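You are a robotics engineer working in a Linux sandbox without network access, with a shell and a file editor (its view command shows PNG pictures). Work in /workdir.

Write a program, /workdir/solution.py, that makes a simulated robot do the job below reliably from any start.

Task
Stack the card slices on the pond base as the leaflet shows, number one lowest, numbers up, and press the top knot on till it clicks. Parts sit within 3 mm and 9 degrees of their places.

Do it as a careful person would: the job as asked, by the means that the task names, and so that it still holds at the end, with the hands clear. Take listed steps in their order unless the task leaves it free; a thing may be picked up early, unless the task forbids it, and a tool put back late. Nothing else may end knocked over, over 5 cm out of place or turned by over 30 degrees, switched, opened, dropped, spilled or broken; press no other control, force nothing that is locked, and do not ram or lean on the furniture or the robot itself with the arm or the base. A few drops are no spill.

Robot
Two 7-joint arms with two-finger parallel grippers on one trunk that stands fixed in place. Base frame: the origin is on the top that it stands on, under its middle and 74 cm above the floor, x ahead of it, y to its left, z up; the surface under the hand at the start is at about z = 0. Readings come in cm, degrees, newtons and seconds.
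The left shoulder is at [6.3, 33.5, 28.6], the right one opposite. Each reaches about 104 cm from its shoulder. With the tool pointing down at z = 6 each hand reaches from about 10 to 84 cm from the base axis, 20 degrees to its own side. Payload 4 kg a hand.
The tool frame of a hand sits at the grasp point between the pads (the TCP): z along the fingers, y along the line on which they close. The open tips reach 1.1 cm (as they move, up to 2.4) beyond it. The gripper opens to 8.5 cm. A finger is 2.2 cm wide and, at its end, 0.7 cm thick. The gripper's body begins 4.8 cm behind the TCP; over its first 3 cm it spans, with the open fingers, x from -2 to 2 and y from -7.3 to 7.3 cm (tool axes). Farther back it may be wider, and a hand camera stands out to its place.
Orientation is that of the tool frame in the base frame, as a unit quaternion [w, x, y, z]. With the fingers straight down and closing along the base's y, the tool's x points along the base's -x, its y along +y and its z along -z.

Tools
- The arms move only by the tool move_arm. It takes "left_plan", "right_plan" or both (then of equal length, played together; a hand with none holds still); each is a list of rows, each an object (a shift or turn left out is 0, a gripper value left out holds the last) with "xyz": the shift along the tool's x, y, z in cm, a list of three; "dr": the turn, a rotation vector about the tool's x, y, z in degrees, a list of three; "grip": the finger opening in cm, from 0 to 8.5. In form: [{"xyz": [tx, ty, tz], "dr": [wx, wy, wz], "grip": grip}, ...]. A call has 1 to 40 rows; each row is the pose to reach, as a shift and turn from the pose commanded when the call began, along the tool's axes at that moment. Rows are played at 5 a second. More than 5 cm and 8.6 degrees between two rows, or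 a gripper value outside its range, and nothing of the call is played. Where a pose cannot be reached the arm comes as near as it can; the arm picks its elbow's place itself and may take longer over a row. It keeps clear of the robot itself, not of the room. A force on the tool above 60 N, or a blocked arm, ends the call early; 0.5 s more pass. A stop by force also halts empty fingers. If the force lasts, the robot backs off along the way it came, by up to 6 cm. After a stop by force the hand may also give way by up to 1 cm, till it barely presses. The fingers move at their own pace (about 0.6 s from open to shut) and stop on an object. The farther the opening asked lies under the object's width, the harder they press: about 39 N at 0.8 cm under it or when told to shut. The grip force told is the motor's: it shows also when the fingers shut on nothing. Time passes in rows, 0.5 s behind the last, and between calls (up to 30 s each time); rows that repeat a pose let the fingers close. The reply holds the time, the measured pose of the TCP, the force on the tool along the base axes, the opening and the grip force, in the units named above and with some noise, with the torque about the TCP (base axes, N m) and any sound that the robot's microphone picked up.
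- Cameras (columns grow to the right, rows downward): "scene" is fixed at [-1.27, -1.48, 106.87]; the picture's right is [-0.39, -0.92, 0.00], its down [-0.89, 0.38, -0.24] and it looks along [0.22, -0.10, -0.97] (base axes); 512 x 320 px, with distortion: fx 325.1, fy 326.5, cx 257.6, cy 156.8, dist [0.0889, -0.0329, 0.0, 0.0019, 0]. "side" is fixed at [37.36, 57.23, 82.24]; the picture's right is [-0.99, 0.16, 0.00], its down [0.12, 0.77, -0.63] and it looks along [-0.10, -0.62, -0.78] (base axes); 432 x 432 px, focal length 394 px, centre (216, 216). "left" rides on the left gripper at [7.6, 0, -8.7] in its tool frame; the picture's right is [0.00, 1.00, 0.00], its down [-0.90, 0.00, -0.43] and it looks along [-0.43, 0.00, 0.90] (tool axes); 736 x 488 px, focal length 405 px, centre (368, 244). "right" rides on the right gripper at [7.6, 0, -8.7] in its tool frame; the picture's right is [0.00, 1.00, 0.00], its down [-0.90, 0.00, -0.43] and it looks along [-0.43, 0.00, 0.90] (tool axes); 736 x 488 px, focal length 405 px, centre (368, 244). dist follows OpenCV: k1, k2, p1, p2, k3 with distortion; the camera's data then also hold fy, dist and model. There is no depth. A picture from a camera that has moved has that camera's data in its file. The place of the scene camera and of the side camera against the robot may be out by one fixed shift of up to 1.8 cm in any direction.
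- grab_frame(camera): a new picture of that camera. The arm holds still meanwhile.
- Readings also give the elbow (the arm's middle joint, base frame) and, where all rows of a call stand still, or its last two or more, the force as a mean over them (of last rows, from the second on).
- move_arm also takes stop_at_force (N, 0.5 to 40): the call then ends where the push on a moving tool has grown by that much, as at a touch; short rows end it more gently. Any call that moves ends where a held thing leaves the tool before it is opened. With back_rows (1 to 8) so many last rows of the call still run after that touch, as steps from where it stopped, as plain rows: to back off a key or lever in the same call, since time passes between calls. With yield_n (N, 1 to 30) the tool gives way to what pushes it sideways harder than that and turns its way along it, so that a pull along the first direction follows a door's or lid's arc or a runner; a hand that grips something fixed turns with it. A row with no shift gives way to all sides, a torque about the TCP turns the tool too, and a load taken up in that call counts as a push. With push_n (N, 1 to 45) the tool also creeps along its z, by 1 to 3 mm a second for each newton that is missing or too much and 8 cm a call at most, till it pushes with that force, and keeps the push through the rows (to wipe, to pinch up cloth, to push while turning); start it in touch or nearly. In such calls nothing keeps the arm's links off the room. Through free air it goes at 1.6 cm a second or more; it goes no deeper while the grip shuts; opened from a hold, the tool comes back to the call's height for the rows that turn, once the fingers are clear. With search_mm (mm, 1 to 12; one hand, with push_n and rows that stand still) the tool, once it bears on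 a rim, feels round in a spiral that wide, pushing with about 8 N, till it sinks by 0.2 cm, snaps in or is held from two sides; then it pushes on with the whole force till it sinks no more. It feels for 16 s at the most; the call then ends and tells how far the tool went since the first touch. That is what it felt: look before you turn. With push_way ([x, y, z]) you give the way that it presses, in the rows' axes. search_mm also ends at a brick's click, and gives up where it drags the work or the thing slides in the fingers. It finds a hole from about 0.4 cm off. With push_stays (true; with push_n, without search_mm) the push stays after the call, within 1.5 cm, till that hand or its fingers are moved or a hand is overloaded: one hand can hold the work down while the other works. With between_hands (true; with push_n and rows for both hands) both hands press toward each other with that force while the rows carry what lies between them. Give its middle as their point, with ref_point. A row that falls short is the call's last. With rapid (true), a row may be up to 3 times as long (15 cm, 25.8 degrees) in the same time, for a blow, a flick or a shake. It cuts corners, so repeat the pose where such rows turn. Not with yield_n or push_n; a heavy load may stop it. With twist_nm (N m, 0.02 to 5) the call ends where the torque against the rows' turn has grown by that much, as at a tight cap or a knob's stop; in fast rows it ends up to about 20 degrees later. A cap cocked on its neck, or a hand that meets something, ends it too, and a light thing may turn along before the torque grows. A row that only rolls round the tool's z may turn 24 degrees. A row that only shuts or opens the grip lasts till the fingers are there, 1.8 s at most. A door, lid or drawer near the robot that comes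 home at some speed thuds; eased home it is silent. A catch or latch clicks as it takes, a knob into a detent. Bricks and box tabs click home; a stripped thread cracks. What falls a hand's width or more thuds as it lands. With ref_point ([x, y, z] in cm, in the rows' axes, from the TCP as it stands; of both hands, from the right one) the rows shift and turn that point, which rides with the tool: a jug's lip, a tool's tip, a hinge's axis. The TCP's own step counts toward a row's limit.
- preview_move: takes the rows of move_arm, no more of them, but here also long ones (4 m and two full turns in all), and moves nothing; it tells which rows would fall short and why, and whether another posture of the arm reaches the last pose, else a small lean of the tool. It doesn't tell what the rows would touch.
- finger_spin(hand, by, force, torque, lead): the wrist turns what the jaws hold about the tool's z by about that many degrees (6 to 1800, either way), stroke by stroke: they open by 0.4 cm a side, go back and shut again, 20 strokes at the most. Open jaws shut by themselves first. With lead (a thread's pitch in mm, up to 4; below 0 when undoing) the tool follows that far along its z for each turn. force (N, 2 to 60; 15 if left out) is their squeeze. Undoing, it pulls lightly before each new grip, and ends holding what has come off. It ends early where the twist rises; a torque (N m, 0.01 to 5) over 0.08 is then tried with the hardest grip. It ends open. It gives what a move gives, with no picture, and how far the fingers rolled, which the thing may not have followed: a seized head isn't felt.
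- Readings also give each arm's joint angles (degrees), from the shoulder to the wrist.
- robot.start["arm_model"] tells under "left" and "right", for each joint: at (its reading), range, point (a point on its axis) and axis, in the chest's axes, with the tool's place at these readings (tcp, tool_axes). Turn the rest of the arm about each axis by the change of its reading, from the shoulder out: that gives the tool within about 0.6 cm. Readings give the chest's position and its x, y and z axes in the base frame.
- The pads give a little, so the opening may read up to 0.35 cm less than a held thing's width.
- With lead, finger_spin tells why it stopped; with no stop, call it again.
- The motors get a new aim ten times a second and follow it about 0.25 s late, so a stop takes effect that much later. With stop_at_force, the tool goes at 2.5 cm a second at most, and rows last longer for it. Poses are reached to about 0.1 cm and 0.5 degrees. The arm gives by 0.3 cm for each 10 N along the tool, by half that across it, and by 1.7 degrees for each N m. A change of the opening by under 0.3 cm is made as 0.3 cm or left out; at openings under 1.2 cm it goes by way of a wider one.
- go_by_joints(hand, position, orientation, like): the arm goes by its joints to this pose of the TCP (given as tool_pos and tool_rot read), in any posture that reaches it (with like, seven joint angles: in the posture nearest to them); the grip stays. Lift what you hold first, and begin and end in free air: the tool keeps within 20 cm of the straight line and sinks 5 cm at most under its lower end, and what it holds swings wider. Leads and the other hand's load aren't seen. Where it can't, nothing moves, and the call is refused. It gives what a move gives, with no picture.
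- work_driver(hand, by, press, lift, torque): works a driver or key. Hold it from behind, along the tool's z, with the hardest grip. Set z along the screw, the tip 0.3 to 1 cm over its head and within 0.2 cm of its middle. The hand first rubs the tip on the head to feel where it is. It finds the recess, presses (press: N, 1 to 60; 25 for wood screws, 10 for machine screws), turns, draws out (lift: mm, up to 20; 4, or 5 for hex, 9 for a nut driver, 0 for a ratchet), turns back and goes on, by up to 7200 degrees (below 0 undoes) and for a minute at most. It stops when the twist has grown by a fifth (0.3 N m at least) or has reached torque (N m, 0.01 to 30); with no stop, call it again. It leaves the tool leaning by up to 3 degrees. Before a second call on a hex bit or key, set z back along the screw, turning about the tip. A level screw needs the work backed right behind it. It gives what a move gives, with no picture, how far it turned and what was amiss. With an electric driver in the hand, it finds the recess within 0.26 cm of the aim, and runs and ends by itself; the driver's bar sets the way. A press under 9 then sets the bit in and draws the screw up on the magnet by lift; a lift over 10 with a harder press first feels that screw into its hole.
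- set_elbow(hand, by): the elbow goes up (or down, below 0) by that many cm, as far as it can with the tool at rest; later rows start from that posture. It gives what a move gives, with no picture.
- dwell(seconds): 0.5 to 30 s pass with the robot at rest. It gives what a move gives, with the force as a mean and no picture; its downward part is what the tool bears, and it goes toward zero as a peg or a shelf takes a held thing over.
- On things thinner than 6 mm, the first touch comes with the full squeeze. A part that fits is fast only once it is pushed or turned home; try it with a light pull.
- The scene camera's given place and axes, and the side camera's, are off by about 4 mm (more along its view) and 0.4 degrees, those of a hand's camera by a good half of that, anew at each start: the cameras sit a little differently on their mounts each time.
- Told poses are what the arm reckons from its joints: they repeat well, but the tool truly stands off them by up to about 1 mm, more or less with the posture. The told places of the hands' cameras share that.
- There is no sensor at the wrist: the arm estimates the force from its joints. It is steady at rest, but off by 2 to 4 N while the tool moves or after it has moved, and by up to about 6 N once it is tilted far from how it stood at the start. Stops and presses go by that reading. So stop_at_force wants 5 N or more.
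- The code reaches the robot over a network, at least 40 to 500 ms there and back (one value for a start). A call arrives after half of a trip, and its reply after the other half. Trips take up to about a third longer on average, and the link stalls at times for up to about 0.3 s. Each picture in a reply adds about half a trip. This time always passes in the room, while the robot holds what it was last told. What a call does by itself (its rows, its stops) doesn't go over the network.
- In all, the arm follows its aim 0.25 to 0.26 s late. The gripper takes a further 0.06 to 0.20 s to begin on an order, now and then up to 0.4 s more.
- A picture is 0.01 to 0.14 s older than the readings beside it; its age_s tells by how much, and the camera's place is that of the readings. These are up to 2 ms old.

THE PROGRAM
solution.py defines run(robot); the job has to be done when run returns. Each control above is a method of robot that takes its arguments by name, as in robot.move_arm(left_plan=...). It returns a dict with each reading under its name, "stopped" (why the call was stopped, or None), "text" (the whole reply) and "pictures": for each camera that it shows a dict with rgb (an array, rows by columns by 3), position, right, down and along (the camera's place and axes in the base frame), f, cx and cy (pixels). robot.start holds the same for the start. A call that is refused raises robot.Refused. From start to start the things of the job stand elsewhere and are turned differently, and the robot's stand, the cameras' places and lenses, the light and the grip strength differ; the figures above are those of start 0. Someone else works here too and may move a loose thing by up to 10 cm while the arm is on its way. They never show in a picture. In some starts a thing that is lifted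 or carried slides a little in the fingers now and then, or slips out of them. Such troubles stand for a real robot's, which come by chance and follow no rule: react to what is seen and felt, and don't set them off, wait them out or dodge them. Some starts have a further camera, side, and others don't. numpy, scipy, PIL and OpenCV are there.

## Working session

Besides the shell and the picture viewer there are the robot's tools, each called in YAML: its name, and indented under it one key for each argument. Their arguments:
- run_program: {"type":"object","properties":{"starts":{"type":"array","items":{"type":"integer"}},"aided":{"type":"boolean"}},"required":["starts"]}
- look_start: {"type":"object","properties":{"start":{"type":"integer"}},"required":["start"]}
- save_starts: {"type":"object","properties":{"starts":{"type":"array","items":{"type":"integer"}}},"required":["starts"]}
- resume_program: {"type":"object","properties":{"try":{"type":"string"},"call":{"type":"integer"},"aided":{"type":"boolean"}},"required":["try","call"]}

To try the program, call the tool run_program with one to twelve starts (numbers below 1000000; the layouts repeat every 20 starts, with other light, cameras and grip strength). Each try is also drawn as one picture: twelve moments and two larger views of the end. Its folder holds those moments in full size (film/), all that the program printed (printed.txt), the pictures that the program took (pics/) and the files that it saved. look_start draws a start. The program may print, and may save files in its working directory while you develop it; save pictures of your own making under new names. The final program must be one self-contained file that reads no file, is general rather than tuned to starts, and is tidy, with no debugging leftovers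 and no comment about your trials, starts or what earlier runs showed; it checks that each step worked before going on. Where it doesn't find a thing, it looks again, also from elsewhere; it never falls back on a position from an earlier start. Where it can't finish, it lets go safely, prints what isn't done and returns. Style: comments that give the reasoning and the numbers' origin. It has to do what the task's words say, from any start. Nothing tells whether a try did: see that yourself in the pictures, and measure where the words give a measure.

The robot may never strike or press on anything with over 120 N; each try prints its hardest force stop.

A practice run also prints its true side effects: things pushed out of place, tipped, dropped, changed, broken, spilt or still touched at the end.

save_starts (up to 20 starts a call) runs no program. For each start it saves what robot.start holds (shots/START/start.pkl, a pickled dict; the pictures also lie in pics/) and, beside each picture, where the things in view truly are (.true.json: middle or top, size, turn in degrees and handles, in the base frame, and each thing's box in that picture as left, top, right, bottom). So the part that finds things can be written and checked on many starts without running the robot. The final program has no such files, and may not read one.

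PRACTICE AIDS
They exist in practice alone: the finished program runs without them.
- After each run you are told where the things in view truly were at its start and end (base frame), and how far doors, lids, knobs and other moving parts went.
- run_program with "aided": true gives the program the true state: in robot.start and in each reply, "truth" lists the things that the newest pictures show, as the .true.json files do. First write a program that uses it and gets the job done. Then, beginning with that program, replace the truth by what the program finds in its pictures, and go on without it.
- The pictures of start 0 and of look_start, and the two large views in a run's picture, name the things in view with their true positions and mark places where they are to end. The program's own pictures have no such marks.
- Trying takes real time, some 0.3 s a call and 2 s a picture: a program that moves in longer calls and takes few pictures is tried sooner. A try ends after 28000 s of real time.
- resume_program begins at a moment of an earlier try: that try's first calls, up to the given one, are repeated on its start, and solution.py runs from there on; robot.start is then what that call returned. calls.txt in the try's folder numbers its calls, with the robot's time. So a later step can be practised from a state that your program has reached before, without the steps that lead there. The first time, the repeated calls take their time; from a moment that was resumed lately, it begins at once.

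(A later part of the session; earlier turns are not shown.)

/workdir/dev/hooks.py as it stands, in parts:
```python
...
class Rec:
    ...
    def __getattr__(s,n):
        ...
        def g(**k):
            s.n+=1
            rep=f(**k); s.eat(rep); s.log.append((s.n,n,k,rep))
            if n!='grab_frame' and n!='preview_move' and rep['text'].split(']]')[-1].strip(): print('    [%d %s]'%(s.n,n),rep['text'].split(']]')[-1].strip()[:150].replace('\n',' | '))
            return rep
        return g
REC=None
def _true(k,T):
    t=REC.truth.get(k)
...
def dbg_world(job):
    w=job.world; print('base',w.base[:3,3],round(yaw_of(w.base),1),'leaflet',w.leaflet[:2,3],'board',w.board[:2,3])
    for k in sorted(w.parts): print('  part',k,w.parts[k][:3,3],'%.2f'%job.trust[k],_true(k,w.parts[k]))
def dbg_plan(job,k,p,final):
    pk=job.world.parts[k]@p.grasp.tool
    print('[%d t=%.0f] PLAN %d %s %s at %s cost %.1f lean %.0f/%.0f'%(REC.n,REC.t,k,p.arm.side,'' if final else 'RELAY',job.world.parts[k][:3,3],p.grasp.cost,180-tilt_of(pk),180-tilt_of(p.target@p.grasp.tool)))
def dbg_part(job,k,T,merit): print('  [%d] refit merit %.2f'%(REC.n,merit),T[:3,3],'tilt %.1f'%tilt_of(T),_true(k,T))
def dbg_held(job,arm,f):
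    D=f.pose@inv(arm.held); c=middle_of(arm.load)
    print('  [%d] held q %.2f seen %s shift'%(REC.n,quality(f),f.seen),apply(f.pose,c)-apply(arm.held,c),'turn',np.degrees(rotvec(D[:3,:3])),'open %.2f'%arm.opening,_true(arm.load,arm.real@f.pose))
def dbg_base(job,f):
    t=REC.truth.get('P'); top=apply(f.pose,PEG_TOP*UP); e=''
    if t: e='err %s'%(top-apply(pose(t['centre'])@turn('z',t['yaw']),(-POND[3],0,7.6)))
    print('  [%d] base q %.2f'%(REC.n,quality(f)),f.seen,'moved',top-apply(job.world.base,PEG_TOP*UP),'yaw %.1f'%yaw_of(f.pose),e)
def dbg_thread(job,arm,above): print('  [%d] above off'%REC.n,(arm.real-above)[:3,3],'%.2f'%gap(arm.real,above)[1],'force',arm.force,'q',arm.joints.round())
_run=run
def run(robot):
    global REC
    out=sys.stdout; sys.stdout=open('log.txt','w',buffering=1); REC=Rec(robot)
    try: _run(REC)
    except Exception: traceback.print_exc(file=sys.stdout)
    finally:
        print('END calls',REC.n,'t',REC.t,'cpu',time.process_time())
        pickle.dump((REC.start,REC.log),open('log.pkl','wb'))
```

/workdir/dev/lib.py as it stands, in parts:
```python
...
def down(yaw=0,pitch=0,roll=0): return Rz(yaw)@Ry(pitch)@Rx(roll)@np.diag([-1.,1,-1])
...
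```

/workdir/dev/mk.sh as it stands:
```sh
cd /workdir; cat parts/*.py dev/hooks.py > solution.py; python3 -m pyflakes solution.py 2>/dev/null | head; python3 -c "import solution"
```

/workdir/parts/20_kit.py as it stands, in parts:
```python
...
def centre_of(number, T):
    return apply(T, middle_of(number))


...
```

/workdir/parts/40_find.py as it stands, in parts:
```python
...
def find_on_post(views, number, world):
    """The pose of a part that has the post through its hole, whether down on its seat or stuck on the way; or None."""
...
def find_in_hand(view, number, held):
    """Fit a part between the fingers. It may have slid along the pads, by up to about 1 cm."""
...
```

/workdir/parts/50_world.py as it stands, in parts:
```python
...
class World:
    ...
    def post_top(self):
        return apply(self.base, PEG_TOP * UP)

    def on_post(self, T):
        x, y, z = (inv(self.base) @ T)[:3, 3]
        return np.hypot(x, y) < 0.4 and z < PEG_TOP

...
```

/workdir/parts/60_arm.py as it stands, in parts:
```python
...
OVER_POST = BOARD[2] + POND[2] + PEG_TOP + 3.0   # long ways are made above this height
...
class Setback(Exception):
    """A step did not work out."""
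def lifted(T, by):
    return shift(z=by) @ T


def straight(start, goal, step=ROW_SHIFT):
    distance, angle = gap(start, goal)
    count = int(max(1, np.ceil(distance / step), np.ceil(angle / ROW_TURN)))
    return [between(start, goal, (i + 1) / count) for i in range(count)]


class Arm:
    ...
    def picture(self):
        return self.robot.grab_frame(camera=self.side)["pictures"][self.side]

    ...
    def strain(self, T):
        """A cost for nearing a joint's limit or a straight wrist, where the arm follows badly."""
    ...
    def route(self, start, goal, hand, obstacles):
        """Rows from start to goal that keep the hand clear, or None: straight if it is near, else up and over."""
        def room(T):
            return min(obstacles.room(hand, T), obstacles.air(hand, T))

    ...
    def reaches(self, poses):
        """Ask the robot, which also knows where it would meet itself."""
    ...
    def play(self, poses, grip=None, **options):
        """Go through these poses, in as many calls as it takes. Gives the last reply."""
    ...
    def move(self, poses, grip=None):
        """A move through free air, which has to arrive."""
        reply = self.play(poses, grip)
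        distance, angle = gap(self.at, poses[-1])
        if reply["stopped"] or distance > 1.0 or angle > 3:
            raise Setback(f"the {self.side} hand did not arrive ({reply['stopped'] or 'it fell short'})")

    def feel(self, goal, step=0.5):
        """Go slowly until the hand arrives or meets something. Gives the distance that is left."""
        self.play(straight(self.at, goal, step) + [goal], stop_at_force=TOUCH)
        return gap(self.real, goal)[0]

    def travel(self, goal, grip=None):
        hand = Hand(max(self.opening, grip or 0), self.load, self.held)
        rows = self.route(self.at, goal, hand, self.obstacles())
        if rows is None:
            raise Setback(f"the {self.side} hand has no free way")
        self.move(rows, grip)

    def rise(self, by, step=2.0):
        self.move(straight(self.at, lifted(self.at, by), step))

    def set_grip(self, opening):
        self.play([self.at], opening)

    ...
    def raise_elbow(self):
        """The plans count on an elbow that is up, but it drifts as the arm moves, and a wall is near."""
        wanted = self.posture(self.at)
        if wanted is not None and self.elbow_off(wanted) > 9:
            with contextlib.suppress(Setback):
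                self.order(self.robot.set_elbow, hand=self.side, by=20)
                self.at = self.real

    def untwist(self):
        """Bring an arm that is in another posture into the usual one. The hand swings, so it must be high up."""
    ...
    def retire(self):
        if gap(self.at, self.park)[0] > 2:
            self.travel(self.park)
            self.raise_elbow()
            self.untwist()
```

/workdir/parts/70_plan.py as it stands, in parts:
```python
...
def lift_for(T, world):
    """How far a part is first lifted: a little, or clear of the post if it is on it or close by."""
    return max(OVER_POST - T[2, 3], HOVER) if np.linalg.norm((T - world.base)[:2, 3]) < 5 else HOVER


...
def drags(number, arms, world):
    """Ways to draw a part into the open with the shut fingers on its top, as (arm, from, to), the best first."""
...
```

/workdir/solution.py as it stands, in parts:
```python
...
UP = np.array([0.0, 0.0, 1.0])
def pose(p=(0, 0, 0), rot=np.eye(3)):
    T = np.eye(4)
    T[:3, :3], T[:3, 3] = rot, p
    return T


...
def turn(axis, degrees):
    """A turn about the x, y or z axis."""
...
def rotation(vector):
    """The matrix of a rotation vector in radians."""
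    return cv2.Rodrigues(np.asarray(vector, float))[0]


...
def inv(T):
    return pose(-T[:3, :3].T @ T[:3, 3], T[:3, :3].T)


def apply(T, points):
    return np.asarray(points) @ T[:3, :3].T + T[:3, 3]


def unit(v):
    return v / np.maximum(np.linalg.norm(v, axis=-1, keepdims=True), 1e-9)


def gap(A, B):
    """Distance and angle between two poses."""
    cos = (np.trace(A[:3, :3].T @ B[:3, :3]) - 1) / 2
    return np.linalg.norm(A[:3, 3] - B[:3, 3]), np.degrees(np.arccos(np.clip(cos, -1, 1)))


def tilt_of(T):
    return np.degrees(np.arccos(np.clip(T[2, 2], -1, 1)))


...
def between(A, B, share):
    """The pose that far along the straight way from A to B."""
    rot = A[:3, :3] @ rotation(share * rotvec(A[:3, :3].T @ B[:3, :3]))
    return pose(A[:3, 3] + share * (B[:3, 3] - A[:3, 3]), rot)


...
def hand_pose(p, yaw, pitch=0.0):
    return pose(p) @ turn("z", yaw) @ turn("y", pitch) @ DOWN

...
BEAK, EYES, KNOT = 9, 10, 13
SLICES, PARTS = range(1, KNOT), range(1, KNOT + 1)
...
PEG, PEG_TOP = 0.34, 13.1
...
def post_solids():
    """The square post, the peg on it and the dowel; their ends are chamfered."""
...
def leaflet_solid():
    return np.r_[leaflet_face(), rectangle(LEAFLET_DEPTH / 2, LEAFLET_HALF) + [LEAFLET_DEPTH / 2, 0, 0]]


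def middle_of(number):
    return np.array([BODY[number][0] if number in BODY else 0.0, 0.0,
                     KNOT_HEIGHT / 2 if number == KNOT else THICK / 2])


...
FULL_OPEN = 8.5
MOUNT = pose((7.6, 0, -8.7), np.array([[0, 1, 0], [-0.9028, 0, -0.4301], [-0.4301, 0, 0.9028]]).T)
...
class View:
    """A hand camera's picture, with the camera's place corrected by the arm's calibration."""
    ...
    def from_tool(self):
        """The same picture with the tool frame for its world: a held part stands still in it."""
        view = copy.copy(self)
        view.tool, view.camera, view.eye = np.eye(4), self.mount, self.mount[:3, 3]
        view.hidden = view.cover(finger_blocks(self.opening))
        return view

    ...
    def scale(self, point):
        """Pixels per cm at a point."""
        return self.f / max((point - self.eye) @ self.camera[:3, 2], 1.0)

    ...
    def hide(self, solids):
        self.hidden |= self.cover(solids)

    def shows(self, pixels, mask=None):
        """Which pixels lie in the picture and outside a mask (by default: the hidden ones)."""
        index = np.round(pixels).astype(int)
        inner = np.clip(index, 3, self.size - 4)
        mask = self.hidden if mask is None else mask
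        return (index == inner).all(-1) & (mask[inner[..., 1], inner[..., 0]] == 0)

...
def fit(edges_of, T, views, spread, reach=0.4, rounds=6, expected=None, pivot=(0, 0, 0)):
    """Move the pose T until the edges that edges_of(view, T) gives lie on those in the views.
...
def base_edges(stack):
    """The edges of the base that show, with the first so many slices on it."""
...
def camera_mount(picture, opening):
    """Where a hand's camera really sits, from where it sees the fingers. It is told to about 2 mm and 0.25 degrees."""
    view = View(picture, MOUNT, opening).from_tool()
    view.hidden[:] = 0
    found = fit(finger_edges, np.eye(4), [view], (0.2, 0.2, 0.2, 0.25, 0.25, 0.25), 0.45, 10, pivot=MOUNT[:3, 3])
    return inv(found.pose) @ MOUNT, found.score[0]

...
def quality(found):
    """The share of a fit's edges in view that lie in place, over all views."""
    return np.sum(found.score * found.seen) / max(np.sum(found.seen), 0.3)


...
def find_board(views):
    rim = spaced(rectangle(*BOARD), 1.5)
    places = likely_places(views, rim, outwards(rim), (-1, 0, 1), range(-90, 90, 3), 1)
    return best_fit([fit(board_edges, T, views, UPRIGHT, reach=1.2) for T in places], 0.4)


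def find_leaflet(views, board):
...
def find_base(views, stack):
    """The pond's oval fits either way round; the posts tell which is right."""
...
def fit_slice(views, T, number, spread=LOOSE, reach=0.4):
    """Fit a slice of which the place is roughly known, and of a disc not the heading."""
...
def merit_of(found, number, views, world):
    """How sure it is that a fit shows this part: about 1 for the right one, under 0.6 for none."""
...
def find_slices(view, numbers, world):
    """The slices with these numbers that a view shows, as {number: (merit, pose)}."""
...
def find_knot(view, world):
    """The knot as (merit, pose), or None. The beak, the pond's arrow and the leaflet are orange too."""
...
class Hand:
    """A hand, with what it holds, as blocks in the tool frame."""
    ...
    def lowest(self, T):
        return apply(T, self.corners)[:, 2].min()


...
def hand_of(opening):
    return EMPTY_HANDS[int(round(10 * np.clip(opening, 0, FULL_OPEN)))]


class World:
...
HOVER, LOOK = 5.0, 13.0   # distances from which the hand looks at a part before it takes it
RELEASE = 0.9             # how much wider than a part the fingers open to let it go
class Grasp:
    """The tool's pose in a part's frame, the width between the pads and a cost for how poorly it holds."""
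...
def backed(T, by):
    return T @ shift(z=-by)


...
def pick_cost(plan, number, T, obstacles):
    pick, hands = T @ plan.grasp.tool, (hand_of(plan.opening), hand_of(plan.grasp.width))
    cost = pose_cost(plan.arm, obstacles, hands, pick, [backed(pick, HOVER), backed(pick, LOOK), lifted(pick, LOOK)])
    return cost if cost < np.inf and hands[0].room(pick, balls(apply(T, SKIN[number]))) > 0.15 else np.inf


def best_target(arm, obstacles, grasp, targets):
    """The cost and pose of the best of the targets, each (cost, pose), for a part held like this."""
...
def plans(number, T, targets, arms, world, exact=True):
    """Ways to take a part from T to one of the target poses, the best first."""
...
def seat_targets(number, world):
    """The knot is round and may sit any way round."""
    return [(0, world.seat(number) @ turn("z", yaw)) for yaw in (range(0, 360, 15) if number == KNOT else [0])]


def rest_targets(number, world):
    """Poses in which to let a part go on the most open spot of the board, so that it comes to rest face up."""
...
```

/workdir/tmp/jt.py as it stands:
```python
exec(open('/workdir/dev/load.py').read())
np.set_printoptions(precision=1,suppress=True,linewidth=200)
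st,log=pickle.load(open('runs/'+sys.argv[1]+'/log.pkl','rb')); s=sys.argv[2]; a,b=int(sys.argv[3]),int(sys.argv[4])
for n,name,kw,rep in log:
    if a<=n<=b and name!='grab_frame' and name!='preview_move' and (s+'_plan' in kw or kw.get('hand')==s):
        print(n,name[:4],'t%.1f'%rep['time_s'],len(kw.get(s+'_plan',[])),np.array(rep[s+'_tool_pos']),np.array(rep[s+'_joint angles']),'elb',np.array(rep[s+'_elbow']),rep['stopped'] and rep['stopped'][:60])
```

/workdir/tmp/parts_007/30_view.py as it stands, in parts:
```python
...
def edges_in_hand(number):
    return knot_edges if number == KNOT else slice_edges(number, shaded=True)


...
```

```bash
cd /workdir; cat > parts/80_job.py <<'E'

# --------------------------------------------------------------------------
# The job.
# --------------------------------------------------------------------------

SURVEY_HEIGHT = 34.0   # well over the leaflet, whose place isn't known at first
SQUEEZE = 1.3          # the fingers press hardest from 0.8 cm under a thing's width
MOST_STEPS = 24        # for one part; it takes 2 if all goes well, and 8 if it is dropped and lands face down


class GiveUp(Exception):
    """The job can't be finished."""


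def name_of(number):
    return "the top knot" if number == KNOT else f"slice {number}"


def spun_like(T, other):
    """The round knot's pose T, turned about its own axis to be most like another."""
    x = (inv(T) @ other)[:2, :2]
    return T @ turn("z", np.degrees(np.arctan2(x[1, 0] - x[0, 1], x[0, 0] + x[1, 1])))


class Job:
    def __init__(self, robot):
        self.world = World()
        left, right = self.arms = [Arm(robot, side, self.world) for side in ("left", "right")]
        left.other, right.other = right, left
        self.arm = left       # the one that works; the other waits out of its way
        self.trust = {}       # how sure each loose part's pose is
        self.sighted = None   # the arm and the hand's pose for which the post's place was last measured
        self.misses = 0       # failed tries to put on the part that is held
        self.clicked = False

    def use(self, arm):
        self.arm = arm.other
        arm.other.retire()
        self.arm = arm

    # ---- Looking about.

    def lookouts(self):
        """Arms and poses from which to see the table; the first four show all of it."""
        for x, ys, turned in ((33, (42, 12), 0), (42, (24, 0), 50), (24, (18, -4), -30), (42, (42,), -40)):
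            for arm in self.arms:
                for y in ys:
                    yield arm, hand_pose((x, y * arm.outward, SURVEY_HEIGHT), (90 + turned) * arm.outward, 8)

    def visit(self, arm, T):
        """Bring an open hand to a lookout, if it can get there."""
        try:
            self.use(arm)
            arm.travel(T, FULL_OPEN)
            return True
        except Setback:
            return False

    def get_ready(self):
        for arm in self.arms:
            arm.play(straight(arm.at, lifted(arm.at, max(SURVEY_HEIGHT - arm.at[2, 3], 0))), FULL_OPEN)
        for arm in sorted(self.arms, key=lambda arm: -arm.outward * arm.at[1, 3]):
            arm.untwist()
            with contextlib.suppress(Setback):
                arm.retire()

    def survey(self):
        """Calibrate the cameras and find the board, the leaflet, the base and the loose parts."""
        world, pictures, mounts = self.world, [], {arm: [] for arm in self.arms}
        for arm, T in self.lookouts():
            if not self.visit(arm, T):
                continue
            pictures.append((arm, arm.picture(), arm.opening))
            mounts[arm].append(camera_mount(*pictures[-1][1:]))
            arm.mount = max(mounts[arm], key=lambda entry: entry[1])[0]
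            if len(pictures) < 4 or not all(mounts.values()):
                continue
            views = [View(picture, arm.mount, opening) for arm, picture, opening in pictures]
            board, base = find_board(views), find_base(views, world.stack)
            leaflet = None if board is None else find_leaflet(views, board)
            if base is not None and leaflet is not None:
                world.board, world.leaflet, world.base = board, leaflet, base
                for view in views:
                    self.study(self.masked(view))
                dbg_world(self)  #DBG
                return
        raise GiveUp("the pond base, its board or the leaflet was not found")

    def masked(self, view):
        """A view in which the posts and the leaflet, with its pictures of the parts, are not looked at."""
        world = self.world
        view.hide([apply(world.base, s) for s in post_solids()] + [apply(world.leaflet, leaflet_solid())])
        return view

    def look(self):
        return self.masked(self.arm.look())

    def study(self, view):
        """Bring the loose parts up to date with a picture. Gives the numbers of those that it shows."""
        world = self.world
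        self.trust = {number: min(trust, 0.95) for number, trust in self.trust.items()}  # things may have been moved
        found = find_slices(view, SLICES[world.stack:], world)
        seen = [number for number in found if self.accept(view, number, *found[number])]
        knot = find_knot(view, world)
        return seen + [KNOT] * bool(knot and self.accept(view, KNOT, *knot))

    def accept(self, view, number, merit, T):
        """Take a finding for true unless a surer one speaks against it. Near pictures count more."""
        parts, middle = self.world.parts, centre_of(number, T)
        trust = merit + 0.005 * view.scale(middle)
        rivals = [n for n, P in parts.items() if np.linalg.norm(centre_of(n, P) - middle) < 1.5]
        if any(self.trust[n] > trust for n in rivals) or (number in parts and trust < min(self.trust[number], 0.85)):
            return number in rivals
        for n in rivals:
            del parts[n]
        parts[number], self.trust[number] = T, trust
        return True

    def check_post(self, number, views):
        """Whether these views show the part on the post. It counts as stacked only if it is right down."""
        world, seat = self.world, self.world.seat(number)
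        T = find_on_post(views, number, world)
        dbg_post(self, number, T)  #DBG
        if T is None:
            return False
        seated = T[2, 3] - seat[2, 3] < 0.3 and (self.clicked if number == KNOT else gap(seat, T)[1] < 6)
        if seated:
            world.stack = number
        else:
            world.parts[number], self.trust[number] = T, 1.0
        return True

    def search(self, number):
        """Find a part that fell or was moved: under the hand, on the post, then from ever farther lookouts."""
        world, near = self.world, self.arm.at[:3, 3]
        self.arm.set_grip(FULL_OPEN)
        if number in self.study(self.look()) and self.trust[number] > 0.9:
            return
        stops = sorted(self.lookouts(), key=lambda entry: np.linalg.norm(entry[1][:3, 3] - near))
        stops.insert(0 if np.linalg.norm((near - world.post_top())[:2]) < 10 else 4, None)
        for stop in stops:
            if stop is None:
                upright = hand_pose(world.post_top(), 90 * self.arm.outward)
                views = [self.masked(view) for view in self.sights(upright)]
                if self.check_post(number, views):
                    return
            else:
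                views = [self.look()] if self.visit(*stop) else []
            if any([number in self.study(view) for view in views]) and self.trust[number] > 0.8:
                return
        if number not in world.parts:
            raise GiveUp(f"{name_of(number)} was not found")

    # ---- Measuring where the post is.

    def sights(self, place):
        """Pictures of the post from both sides, with the hand turned much as at that place."""
        arm, top, views = self.arm, self.world.post_top(), []
        upright = pose(rot=rotation(unit(np.cross(place[:3, 2], -UP)) * np.radians(180 - tilt_of(place)))) @ place
        hand, obstacles = Hand(arm.opening, arm.load, arm.held), arm.obstacles()
        for side in sorted((6, -6), key=lambda side: side * (arm.at[:3, 3] - top) @ place[:3, 1]):
            for share, aside in itertools.product((0, 0.3, 0.6, 1), (1, 0.6)):
                rot = between(place, upright, share)[:3, :3]
                # In the camera's frame the post's top is to stand beside the fingers, and 6 cm beyond them.
                T = pose(top - rot @ apply(MOUNT, (aside * side, -1.5, 19)), rot)
                rows = arm.strain(T) < 5 and arm.route(arm.at, T, hand, obstacles)
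                if rows and arm.reaches(rows):
                    arm.move(rows)
                    views.append(arm.look())
                    break
        return views

    def sight(self, place):
        """A hole has 0.4 mm of play, and an arm is off by 1 mm or more. So measure with the arm as it will stand."""
        world = self.world
        if self.sighted and self.sighted[0] is self.arm and gap(self.sighted[1], place)[1] < 25:
            return
        views = self.sights(place)
        found = fit(base_edges(world.stack), world.base, views, (0.3, 0.3, 0.1, 0.1, 0.1, 1.0), 0.4, 8, pivot=PEG_TOP * UP)
        dbg_base(self, found)  #DBG
        if quality(found) < 0.5:
            if not self.arm.load:
                self.survey()
            raise Setback("the post is not seen where it was")
        world.base, self.sighted = found.pose, (self.arm, place)

    # ---- Taking a part.

    def choose(self, number):
        """A plan that ends on the post or, failing that, on a spot where the part can be taken afresh; or None."""
        for targets, exact in ((seat_targets, True), (rest_targets, False)):
            for plan in itertools.islice(plans(number, targets(number, self.world), exact, self.arms, self.world), 12):
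                self.use(plan.arm)
                if plan.arm.reaches(plan.way):
                    dbg_plan(self, number, plan, exact)  #DBG
                    return plan
                print("  refused by preview", plan.arm.side, plan.grasp.cost)  #DBG
        return None

    def refit(self, number, views):
        """A loose part's pose from near pictures, with its merit."""
        T, pivot = self.world.parts[number], middle_of(number)
        if number == KNOT:
            found = fit(knot_edges, T, views, (0.3, 0.3, 0.3, 8.0, 8.0, 8.0), 0.2, pivot=pivot)
        else:
            found = fit_slice(views, T, number, reach=0.25)
        return found.pose, merit_of(found, number, views, self.world)

    def approach(self, number, plan):
        """Bring open fingers round a part, looking on the way, for somebody may move it. Tells whether they got there."""
        world, arm, tool, views = self.world, self.arm, plan.grasp.tool, []
        for distance in (LOOK, HOVER):
            before = world.parts[number]
            arm.travel(backed(before @ tool, distance), plan.opening)
            if distance == LOOK:
                arm.raise_elbow()
            views.append(self.look())
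            T, merit = self.refit(number, views)
            dbg_part(self, number, T, merit)  #DBG
            if merit < 0.7:
                del world.parts[number]
            self.study(views[-1])
            if merit < 0.7:
                return False
            T = spun_like(T, before) if number == KNOT else T
            world.parts[number], self.trust[number] = T, merit + 0.1
            moved, turned = gap(before @ tool, T @ tool)
            if moved > 1.5 or turned > 12 or pick_cost(plan, number, T, arm.obstacles(number)) == np.inf:
                print("  replan", merit, moved, turned)  #DBG
                return False
        left = arm.feel(T @ tool)
        found = fit(edges_in_hand(number), T, [self.look()], (0.15, 0.15, 0.05, 2.0, 2.0, 3.0), 0.25, pivot=middle_of(number))
        dbg_part(self, number, found.pose, quality(found))  #DBG
        if left < 0.3 and quality(found) > 0.55 and gap(found.pose @ tool, T @ tool)[0] < 0.4:
            world.parts[number] = found.pose
            return True
        print("  backing off", left)  #DBG
        del world.parts[number]
        arm.move(straight(arm.at, backed(arm.at, LOOK)))
        return False

    def take(self, number):
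        world, plan = self.world, self.choose(number)
        if plan is None:
            self.drag(number)
            return
        arm, grasp = self.arm, plan.grasp
        if world.on_post(plan.target):
            self.sight(plan.target @ grasp.tool)  # now, so that the part is carried no longer than need be
        if number not in world.parts or not self.approach(number, plan):
            return
        T = world.parts.pop(number)
        arm.set_grip(grasp.width - SQUEEZE)
        print("  grip", number, "width %.2f opening %.2f" % (grasp.width, arm.opening), arm.squeeze, arm.force)  #DBG
        if arm.squeeze < 3 or abs(arm.opening - grasp.width) > 0.7:
            raise Setback("the fingers did not close on it")
        arm.load, arm.held = number, inv(arm.real) @ T
        self.misses = 0 if world.on_post(plan.target) else 3
        arm.rise(lift_for(T, world), 1.7)
        self.weigh_up()

    def weigh_up(self):
        """Measure how the part sits between the fingers, where it may have slid."""
        arm = self.arm
        found = find_in_hand(arm.look().from_tool(), arm.load, arm.held)
        dbg_held(self, arm, found)  #DBG
        if quality(found) < 0.6:
            self.misses = 3
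            raise Setback("it is not made out between the fingers")
        arm.held = found.pose

    def drag(self, number):
        """Draw a part that no hand can take to where there is more room."""
        for arm, start, end in drags(number, self.arms, self.world)[:8]:
            self.use(arm)
            rows = arm.route(arm.at, backed(start, HOVER), hand_of(arm.opening), arm.obstacles())
            if rows and arm.reaches(rows + [start, end]):
                print("  drag", arm.side, start[:3, 3], end[:3, 3])  #DBG
                arm.move(rows, 0)
                del self.world.parts[number]
                arm.feel(lifted(start, -0.6))
                arm.play(straight(arm.at, pose((end - start)[:3, 3]) @ arm.at, 0.4), push_n=6, push_way=arm.downwards())
                print("  dragged", arm.real[:3, 3], arm.force)  #DBG
                arm.play(straight(arm.at, backed(arm.at, LOOK)))
                return
        raise GiveUp(f"no hand can get at {name_of(number)}")

    # ---- Putting it down.

    def target_for(self, targets):
        """The best of the targets for the part as it is held, or None."""
        arm = self.arm
        grasp = Grasp(inv(arm.held), arm.opening)
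        return best_target(arm, arm.obstacles(), grasp, targets(grasp))[1]

    def let_go(self):
        self.arm.load = None
        self.arm.set_grip(self.arm.opening + RELEASE)

    def lay_down(self):
        arm = self.arm
        target = self.target_for(rest_targets(arm.load, self.world))
        if target is None:
            raise Setback("there is no room to lay it down")
        place = target @ inv(arm.held)
        print("  lay down", target[:3, 3], "tilt %.0f lean %.0f" % (tilt_of(target), 180 - tilt_of(place)))  #DBG
        arm.travel(lifted(place, 2))
        arm.feel(place)
        self.let_go()
        arm.move(straight(arm.at, backed(arm.at, LOOK), 2.0))

    def line_up(self, number):
        """Bring the held part just over the post's tip. Gives the hand's pose at the seat, or None if it can't get there."""
        world, arm = self.world, self.arm
        seat = self.target_for(seat_targets(number, world))
        if seat is None:
            return None
        self.sight(seat @ inv(arm.held))
        seat = spun_like(world.seat(number), seat) if number == KNOT else world.seat(number)
        above = world.post_top()[2] - seat[2, 3] + 0.8
        arm.travel(lifted(seat @ inv(arm.held), above + 1.5))
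        self.weigh_up()
        seat = spun_like(seat, arm.at @ arm.held) if number == KNOT else seat
        if self.target_for(lambda grasp: [(0, seat)]) is None:
            return None
        place = seat @ inv(arm.held)
        arm.move(straight(arm.at, lifted(place, above)))
        dbg_thread(self, arm, lifted(place, above))  #DBG
        return place

    def thread(self, place):
        """Guide a slice down the post to its seat; let go of early, it would tip and jam."""
        left = self.arm.feel(place)
        print("  thread left %.2f" % left, self.arm.force, "off", (self.arm.real - place)[:3, 3])  #DBG
        return left < 0.6

    def press(self, place):
        """Push the knot down till it clicks. If it lands beside the peg, the hand feels round for it."""
        arm = self.arm
        arm.sounds = ""
        left = arm.feel(place, 0.2)
        print("  knot left %.2f" % left, (arm.real - place)[:3, 3], arm.force)  #DBG
        try:
            for force in (12, 20, 30):  # push fits take 6 to 30 N
                if "snap" not in arm.sounds:
                    search = {"search_mm": 4} if (arm.real - place)[2, 3] > 0.6 else {}
                    arm.play([arm.at] * 8, push_n=force, push_way=arm.downwards(), **search)
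                    print("  push", force, search, (arm.real - place)[:3, 3], arm.force, arm.sounds)  #DBG
        finally:
            self.clicked = "snap" in arm.sounds
        return self.clicked

    def put_on(self, number):
        arm = self.arm
        place = self.line_up(number) if self.misses < 3 else None
        if place is None:
            self.lay_down()
        elif self.press(place) if number == KNOT else self.thread(place):
            self.let_go()
            arm.play(straight(arm.at, lifted(arm.at, 6), 2.0))
            self.check_post(number, [self.look()])
        else:
            raise Setback("it caught on the post")

    # ---- The whole.

    def recover(self):
        """After a setback: let go of what is not held properly and get the hand up, straight off the post."""
        arm = self.arm
        self.sighted, self.misses = None, self.misses + 1
        with contextlib.suppress(Setback):
            if not arm.load and arm.squeeze > 3:
                self.let_go()
            arm.rise(max(OVER_POST - Hand(arm.opening, arm.load, arm.held).lowest(arm.at), 0))

    def add(self, number):
        """Get the next part onto the post, doing at each step what its present state calls for."""
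        self.sighted = None
        for _ in range(MOST_STEPS):
            try:
                if self.arm.load:
                    self.put_on(number)
                elif number in self.world.parts:
                    self.take(number)
                else:
                    self.search(number)
            except Setback as setback:
                print(f"{name_of(number)}: {setback}; trying again")
                self.recover()
            if self.world.stack == number:
                return
        raise GiveUp(f"{name_of(number)} would not go on")

    def clear_hands(self):
        """Lay down what is still held, and take both hands well away from the work."""
        with contextlib.suppress(Setback):
            if self.arm.load:
                self.lay_down()
        with contextlib.suppress(Setback):
            if self.arm.load:
                self.arm.feel(lifted(self.arm.at, -self.arm.at[2, 3]))
                self.let_go()
        self.recover()
        for arm in (self.arm.other, self.arm):
            with contextlib.suppress(Setback):
                arm.retire()


def run(robot):
    job = Job(robot)
    try:
        job.get_ready()
        job.survey()
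        for number in PARTS:
            job.add(number)
        print("Done: all twelve slices are stacked and the top knot has clicked.")
    except (GiveUp, Setback) as trouble:
        print(f"Stopped, since {trouble}. Not put on: {', '.join(map(name_of, PARTS[job.world.stack:]))}.")
    finally:
        job.clear_hands()
E
python3 - <<'E'
p='/workdir/parts/60_arm.py'; s=open(p).read()
s=s.replace('''    def set_grip(self, opening):''','''    def downwards(self):
        """In the tool's axes."""
        return (-self.at[2, :3]).tolist()

    def set_grip(self, opening):''')
open(p,'w').write(s)
p='/workdir/dev/hooks.py'; s=open(p).read()
s=s.replace("def dbg_thread","""def dbg_post(job,k,T):
    if T is None: print('  [%d] not on post'%REC.n)
    else: print('  [%d] on post'%REC.n,(inv(job.world.seat(k))@T)[:3,3],'%.1f'%gap(job.world.seat(k),T)[1],'true',REC.truth[k]['centre'] if k in REC.truth else '')
def dbg_thread""")
s=s.replace("""            s.n+=1
            rep=f(**k);""","""            s.n+=1
            hit=harness(s,n,k)
            rep=f(**k)
            if hit: rep['stopped']='the held thing left the tool (harness)'
            pass;""")
s=s.replace("REC=None\n","""REC=None; JOB=None; DROP=0.0
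exec(open('/workdir/dev/knobs.py').read()) if False else None
_init=Job.__init__
def _keep(self,robot):
    global JOB,RNG; _init(self,robot); JOB=self; RNG=np.random.default_rng(int(robot.start['pictures']['scene']['rgb'].sum())%100000)
Job.__init__=_keep
DROPS={}
def harness(s,n,k):
    arm=JOB.arm
    if n!='move_arm' or not arm.load or not DROP: return False
    rows=k.get(arm.side+'_plan')
    if not rows or 'grip' in rows[0] or 'push_n' in k or DROPS.get(arm.load,0)>=1: return False
    if RNG.random()>DROP*min(len(rows)/(40 if 'stop_at_force' in k else 12),1): return False
    i=int(RNG.integers(len(rows))); rows[i]['grip']=min(arm.opening+.5,8.5); del rows[i+2:]
    DROPS[arm.load]=DROPS.get(arm.load,0)+1
    print('  [%d] HARNESS drops %d'%(s.n,arm.load)); return True
""").replace("exec(open('/workdir/dev/knobs.py').read()) if False else None\n","")
s=s.replace("        print('END calls'","        print('TRUE',' '.join('%s:%s/%d/%d'%(k,REC.truth[k]['centre'][2],REC.truth[k]['yaw'],REC.truth[k].get('tilt',0)) for k in range(1,14) if k in REC.truth))\n        print('END calls'")
open(p,'w').write(s)
open('/workdir/dev/mk.sh','w').write('''cd /workdir; (cat parts/*.py dev/hooks.py; echo "$1") > solution.py; python3 -m pyflakes solution.py 2>/dev/null | head; python3 -c "import solution"\n''')
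E
bash dev/mk.sh; python3 -m pyflakes --version
```

```text
python3.13: No module named pyflakes
```

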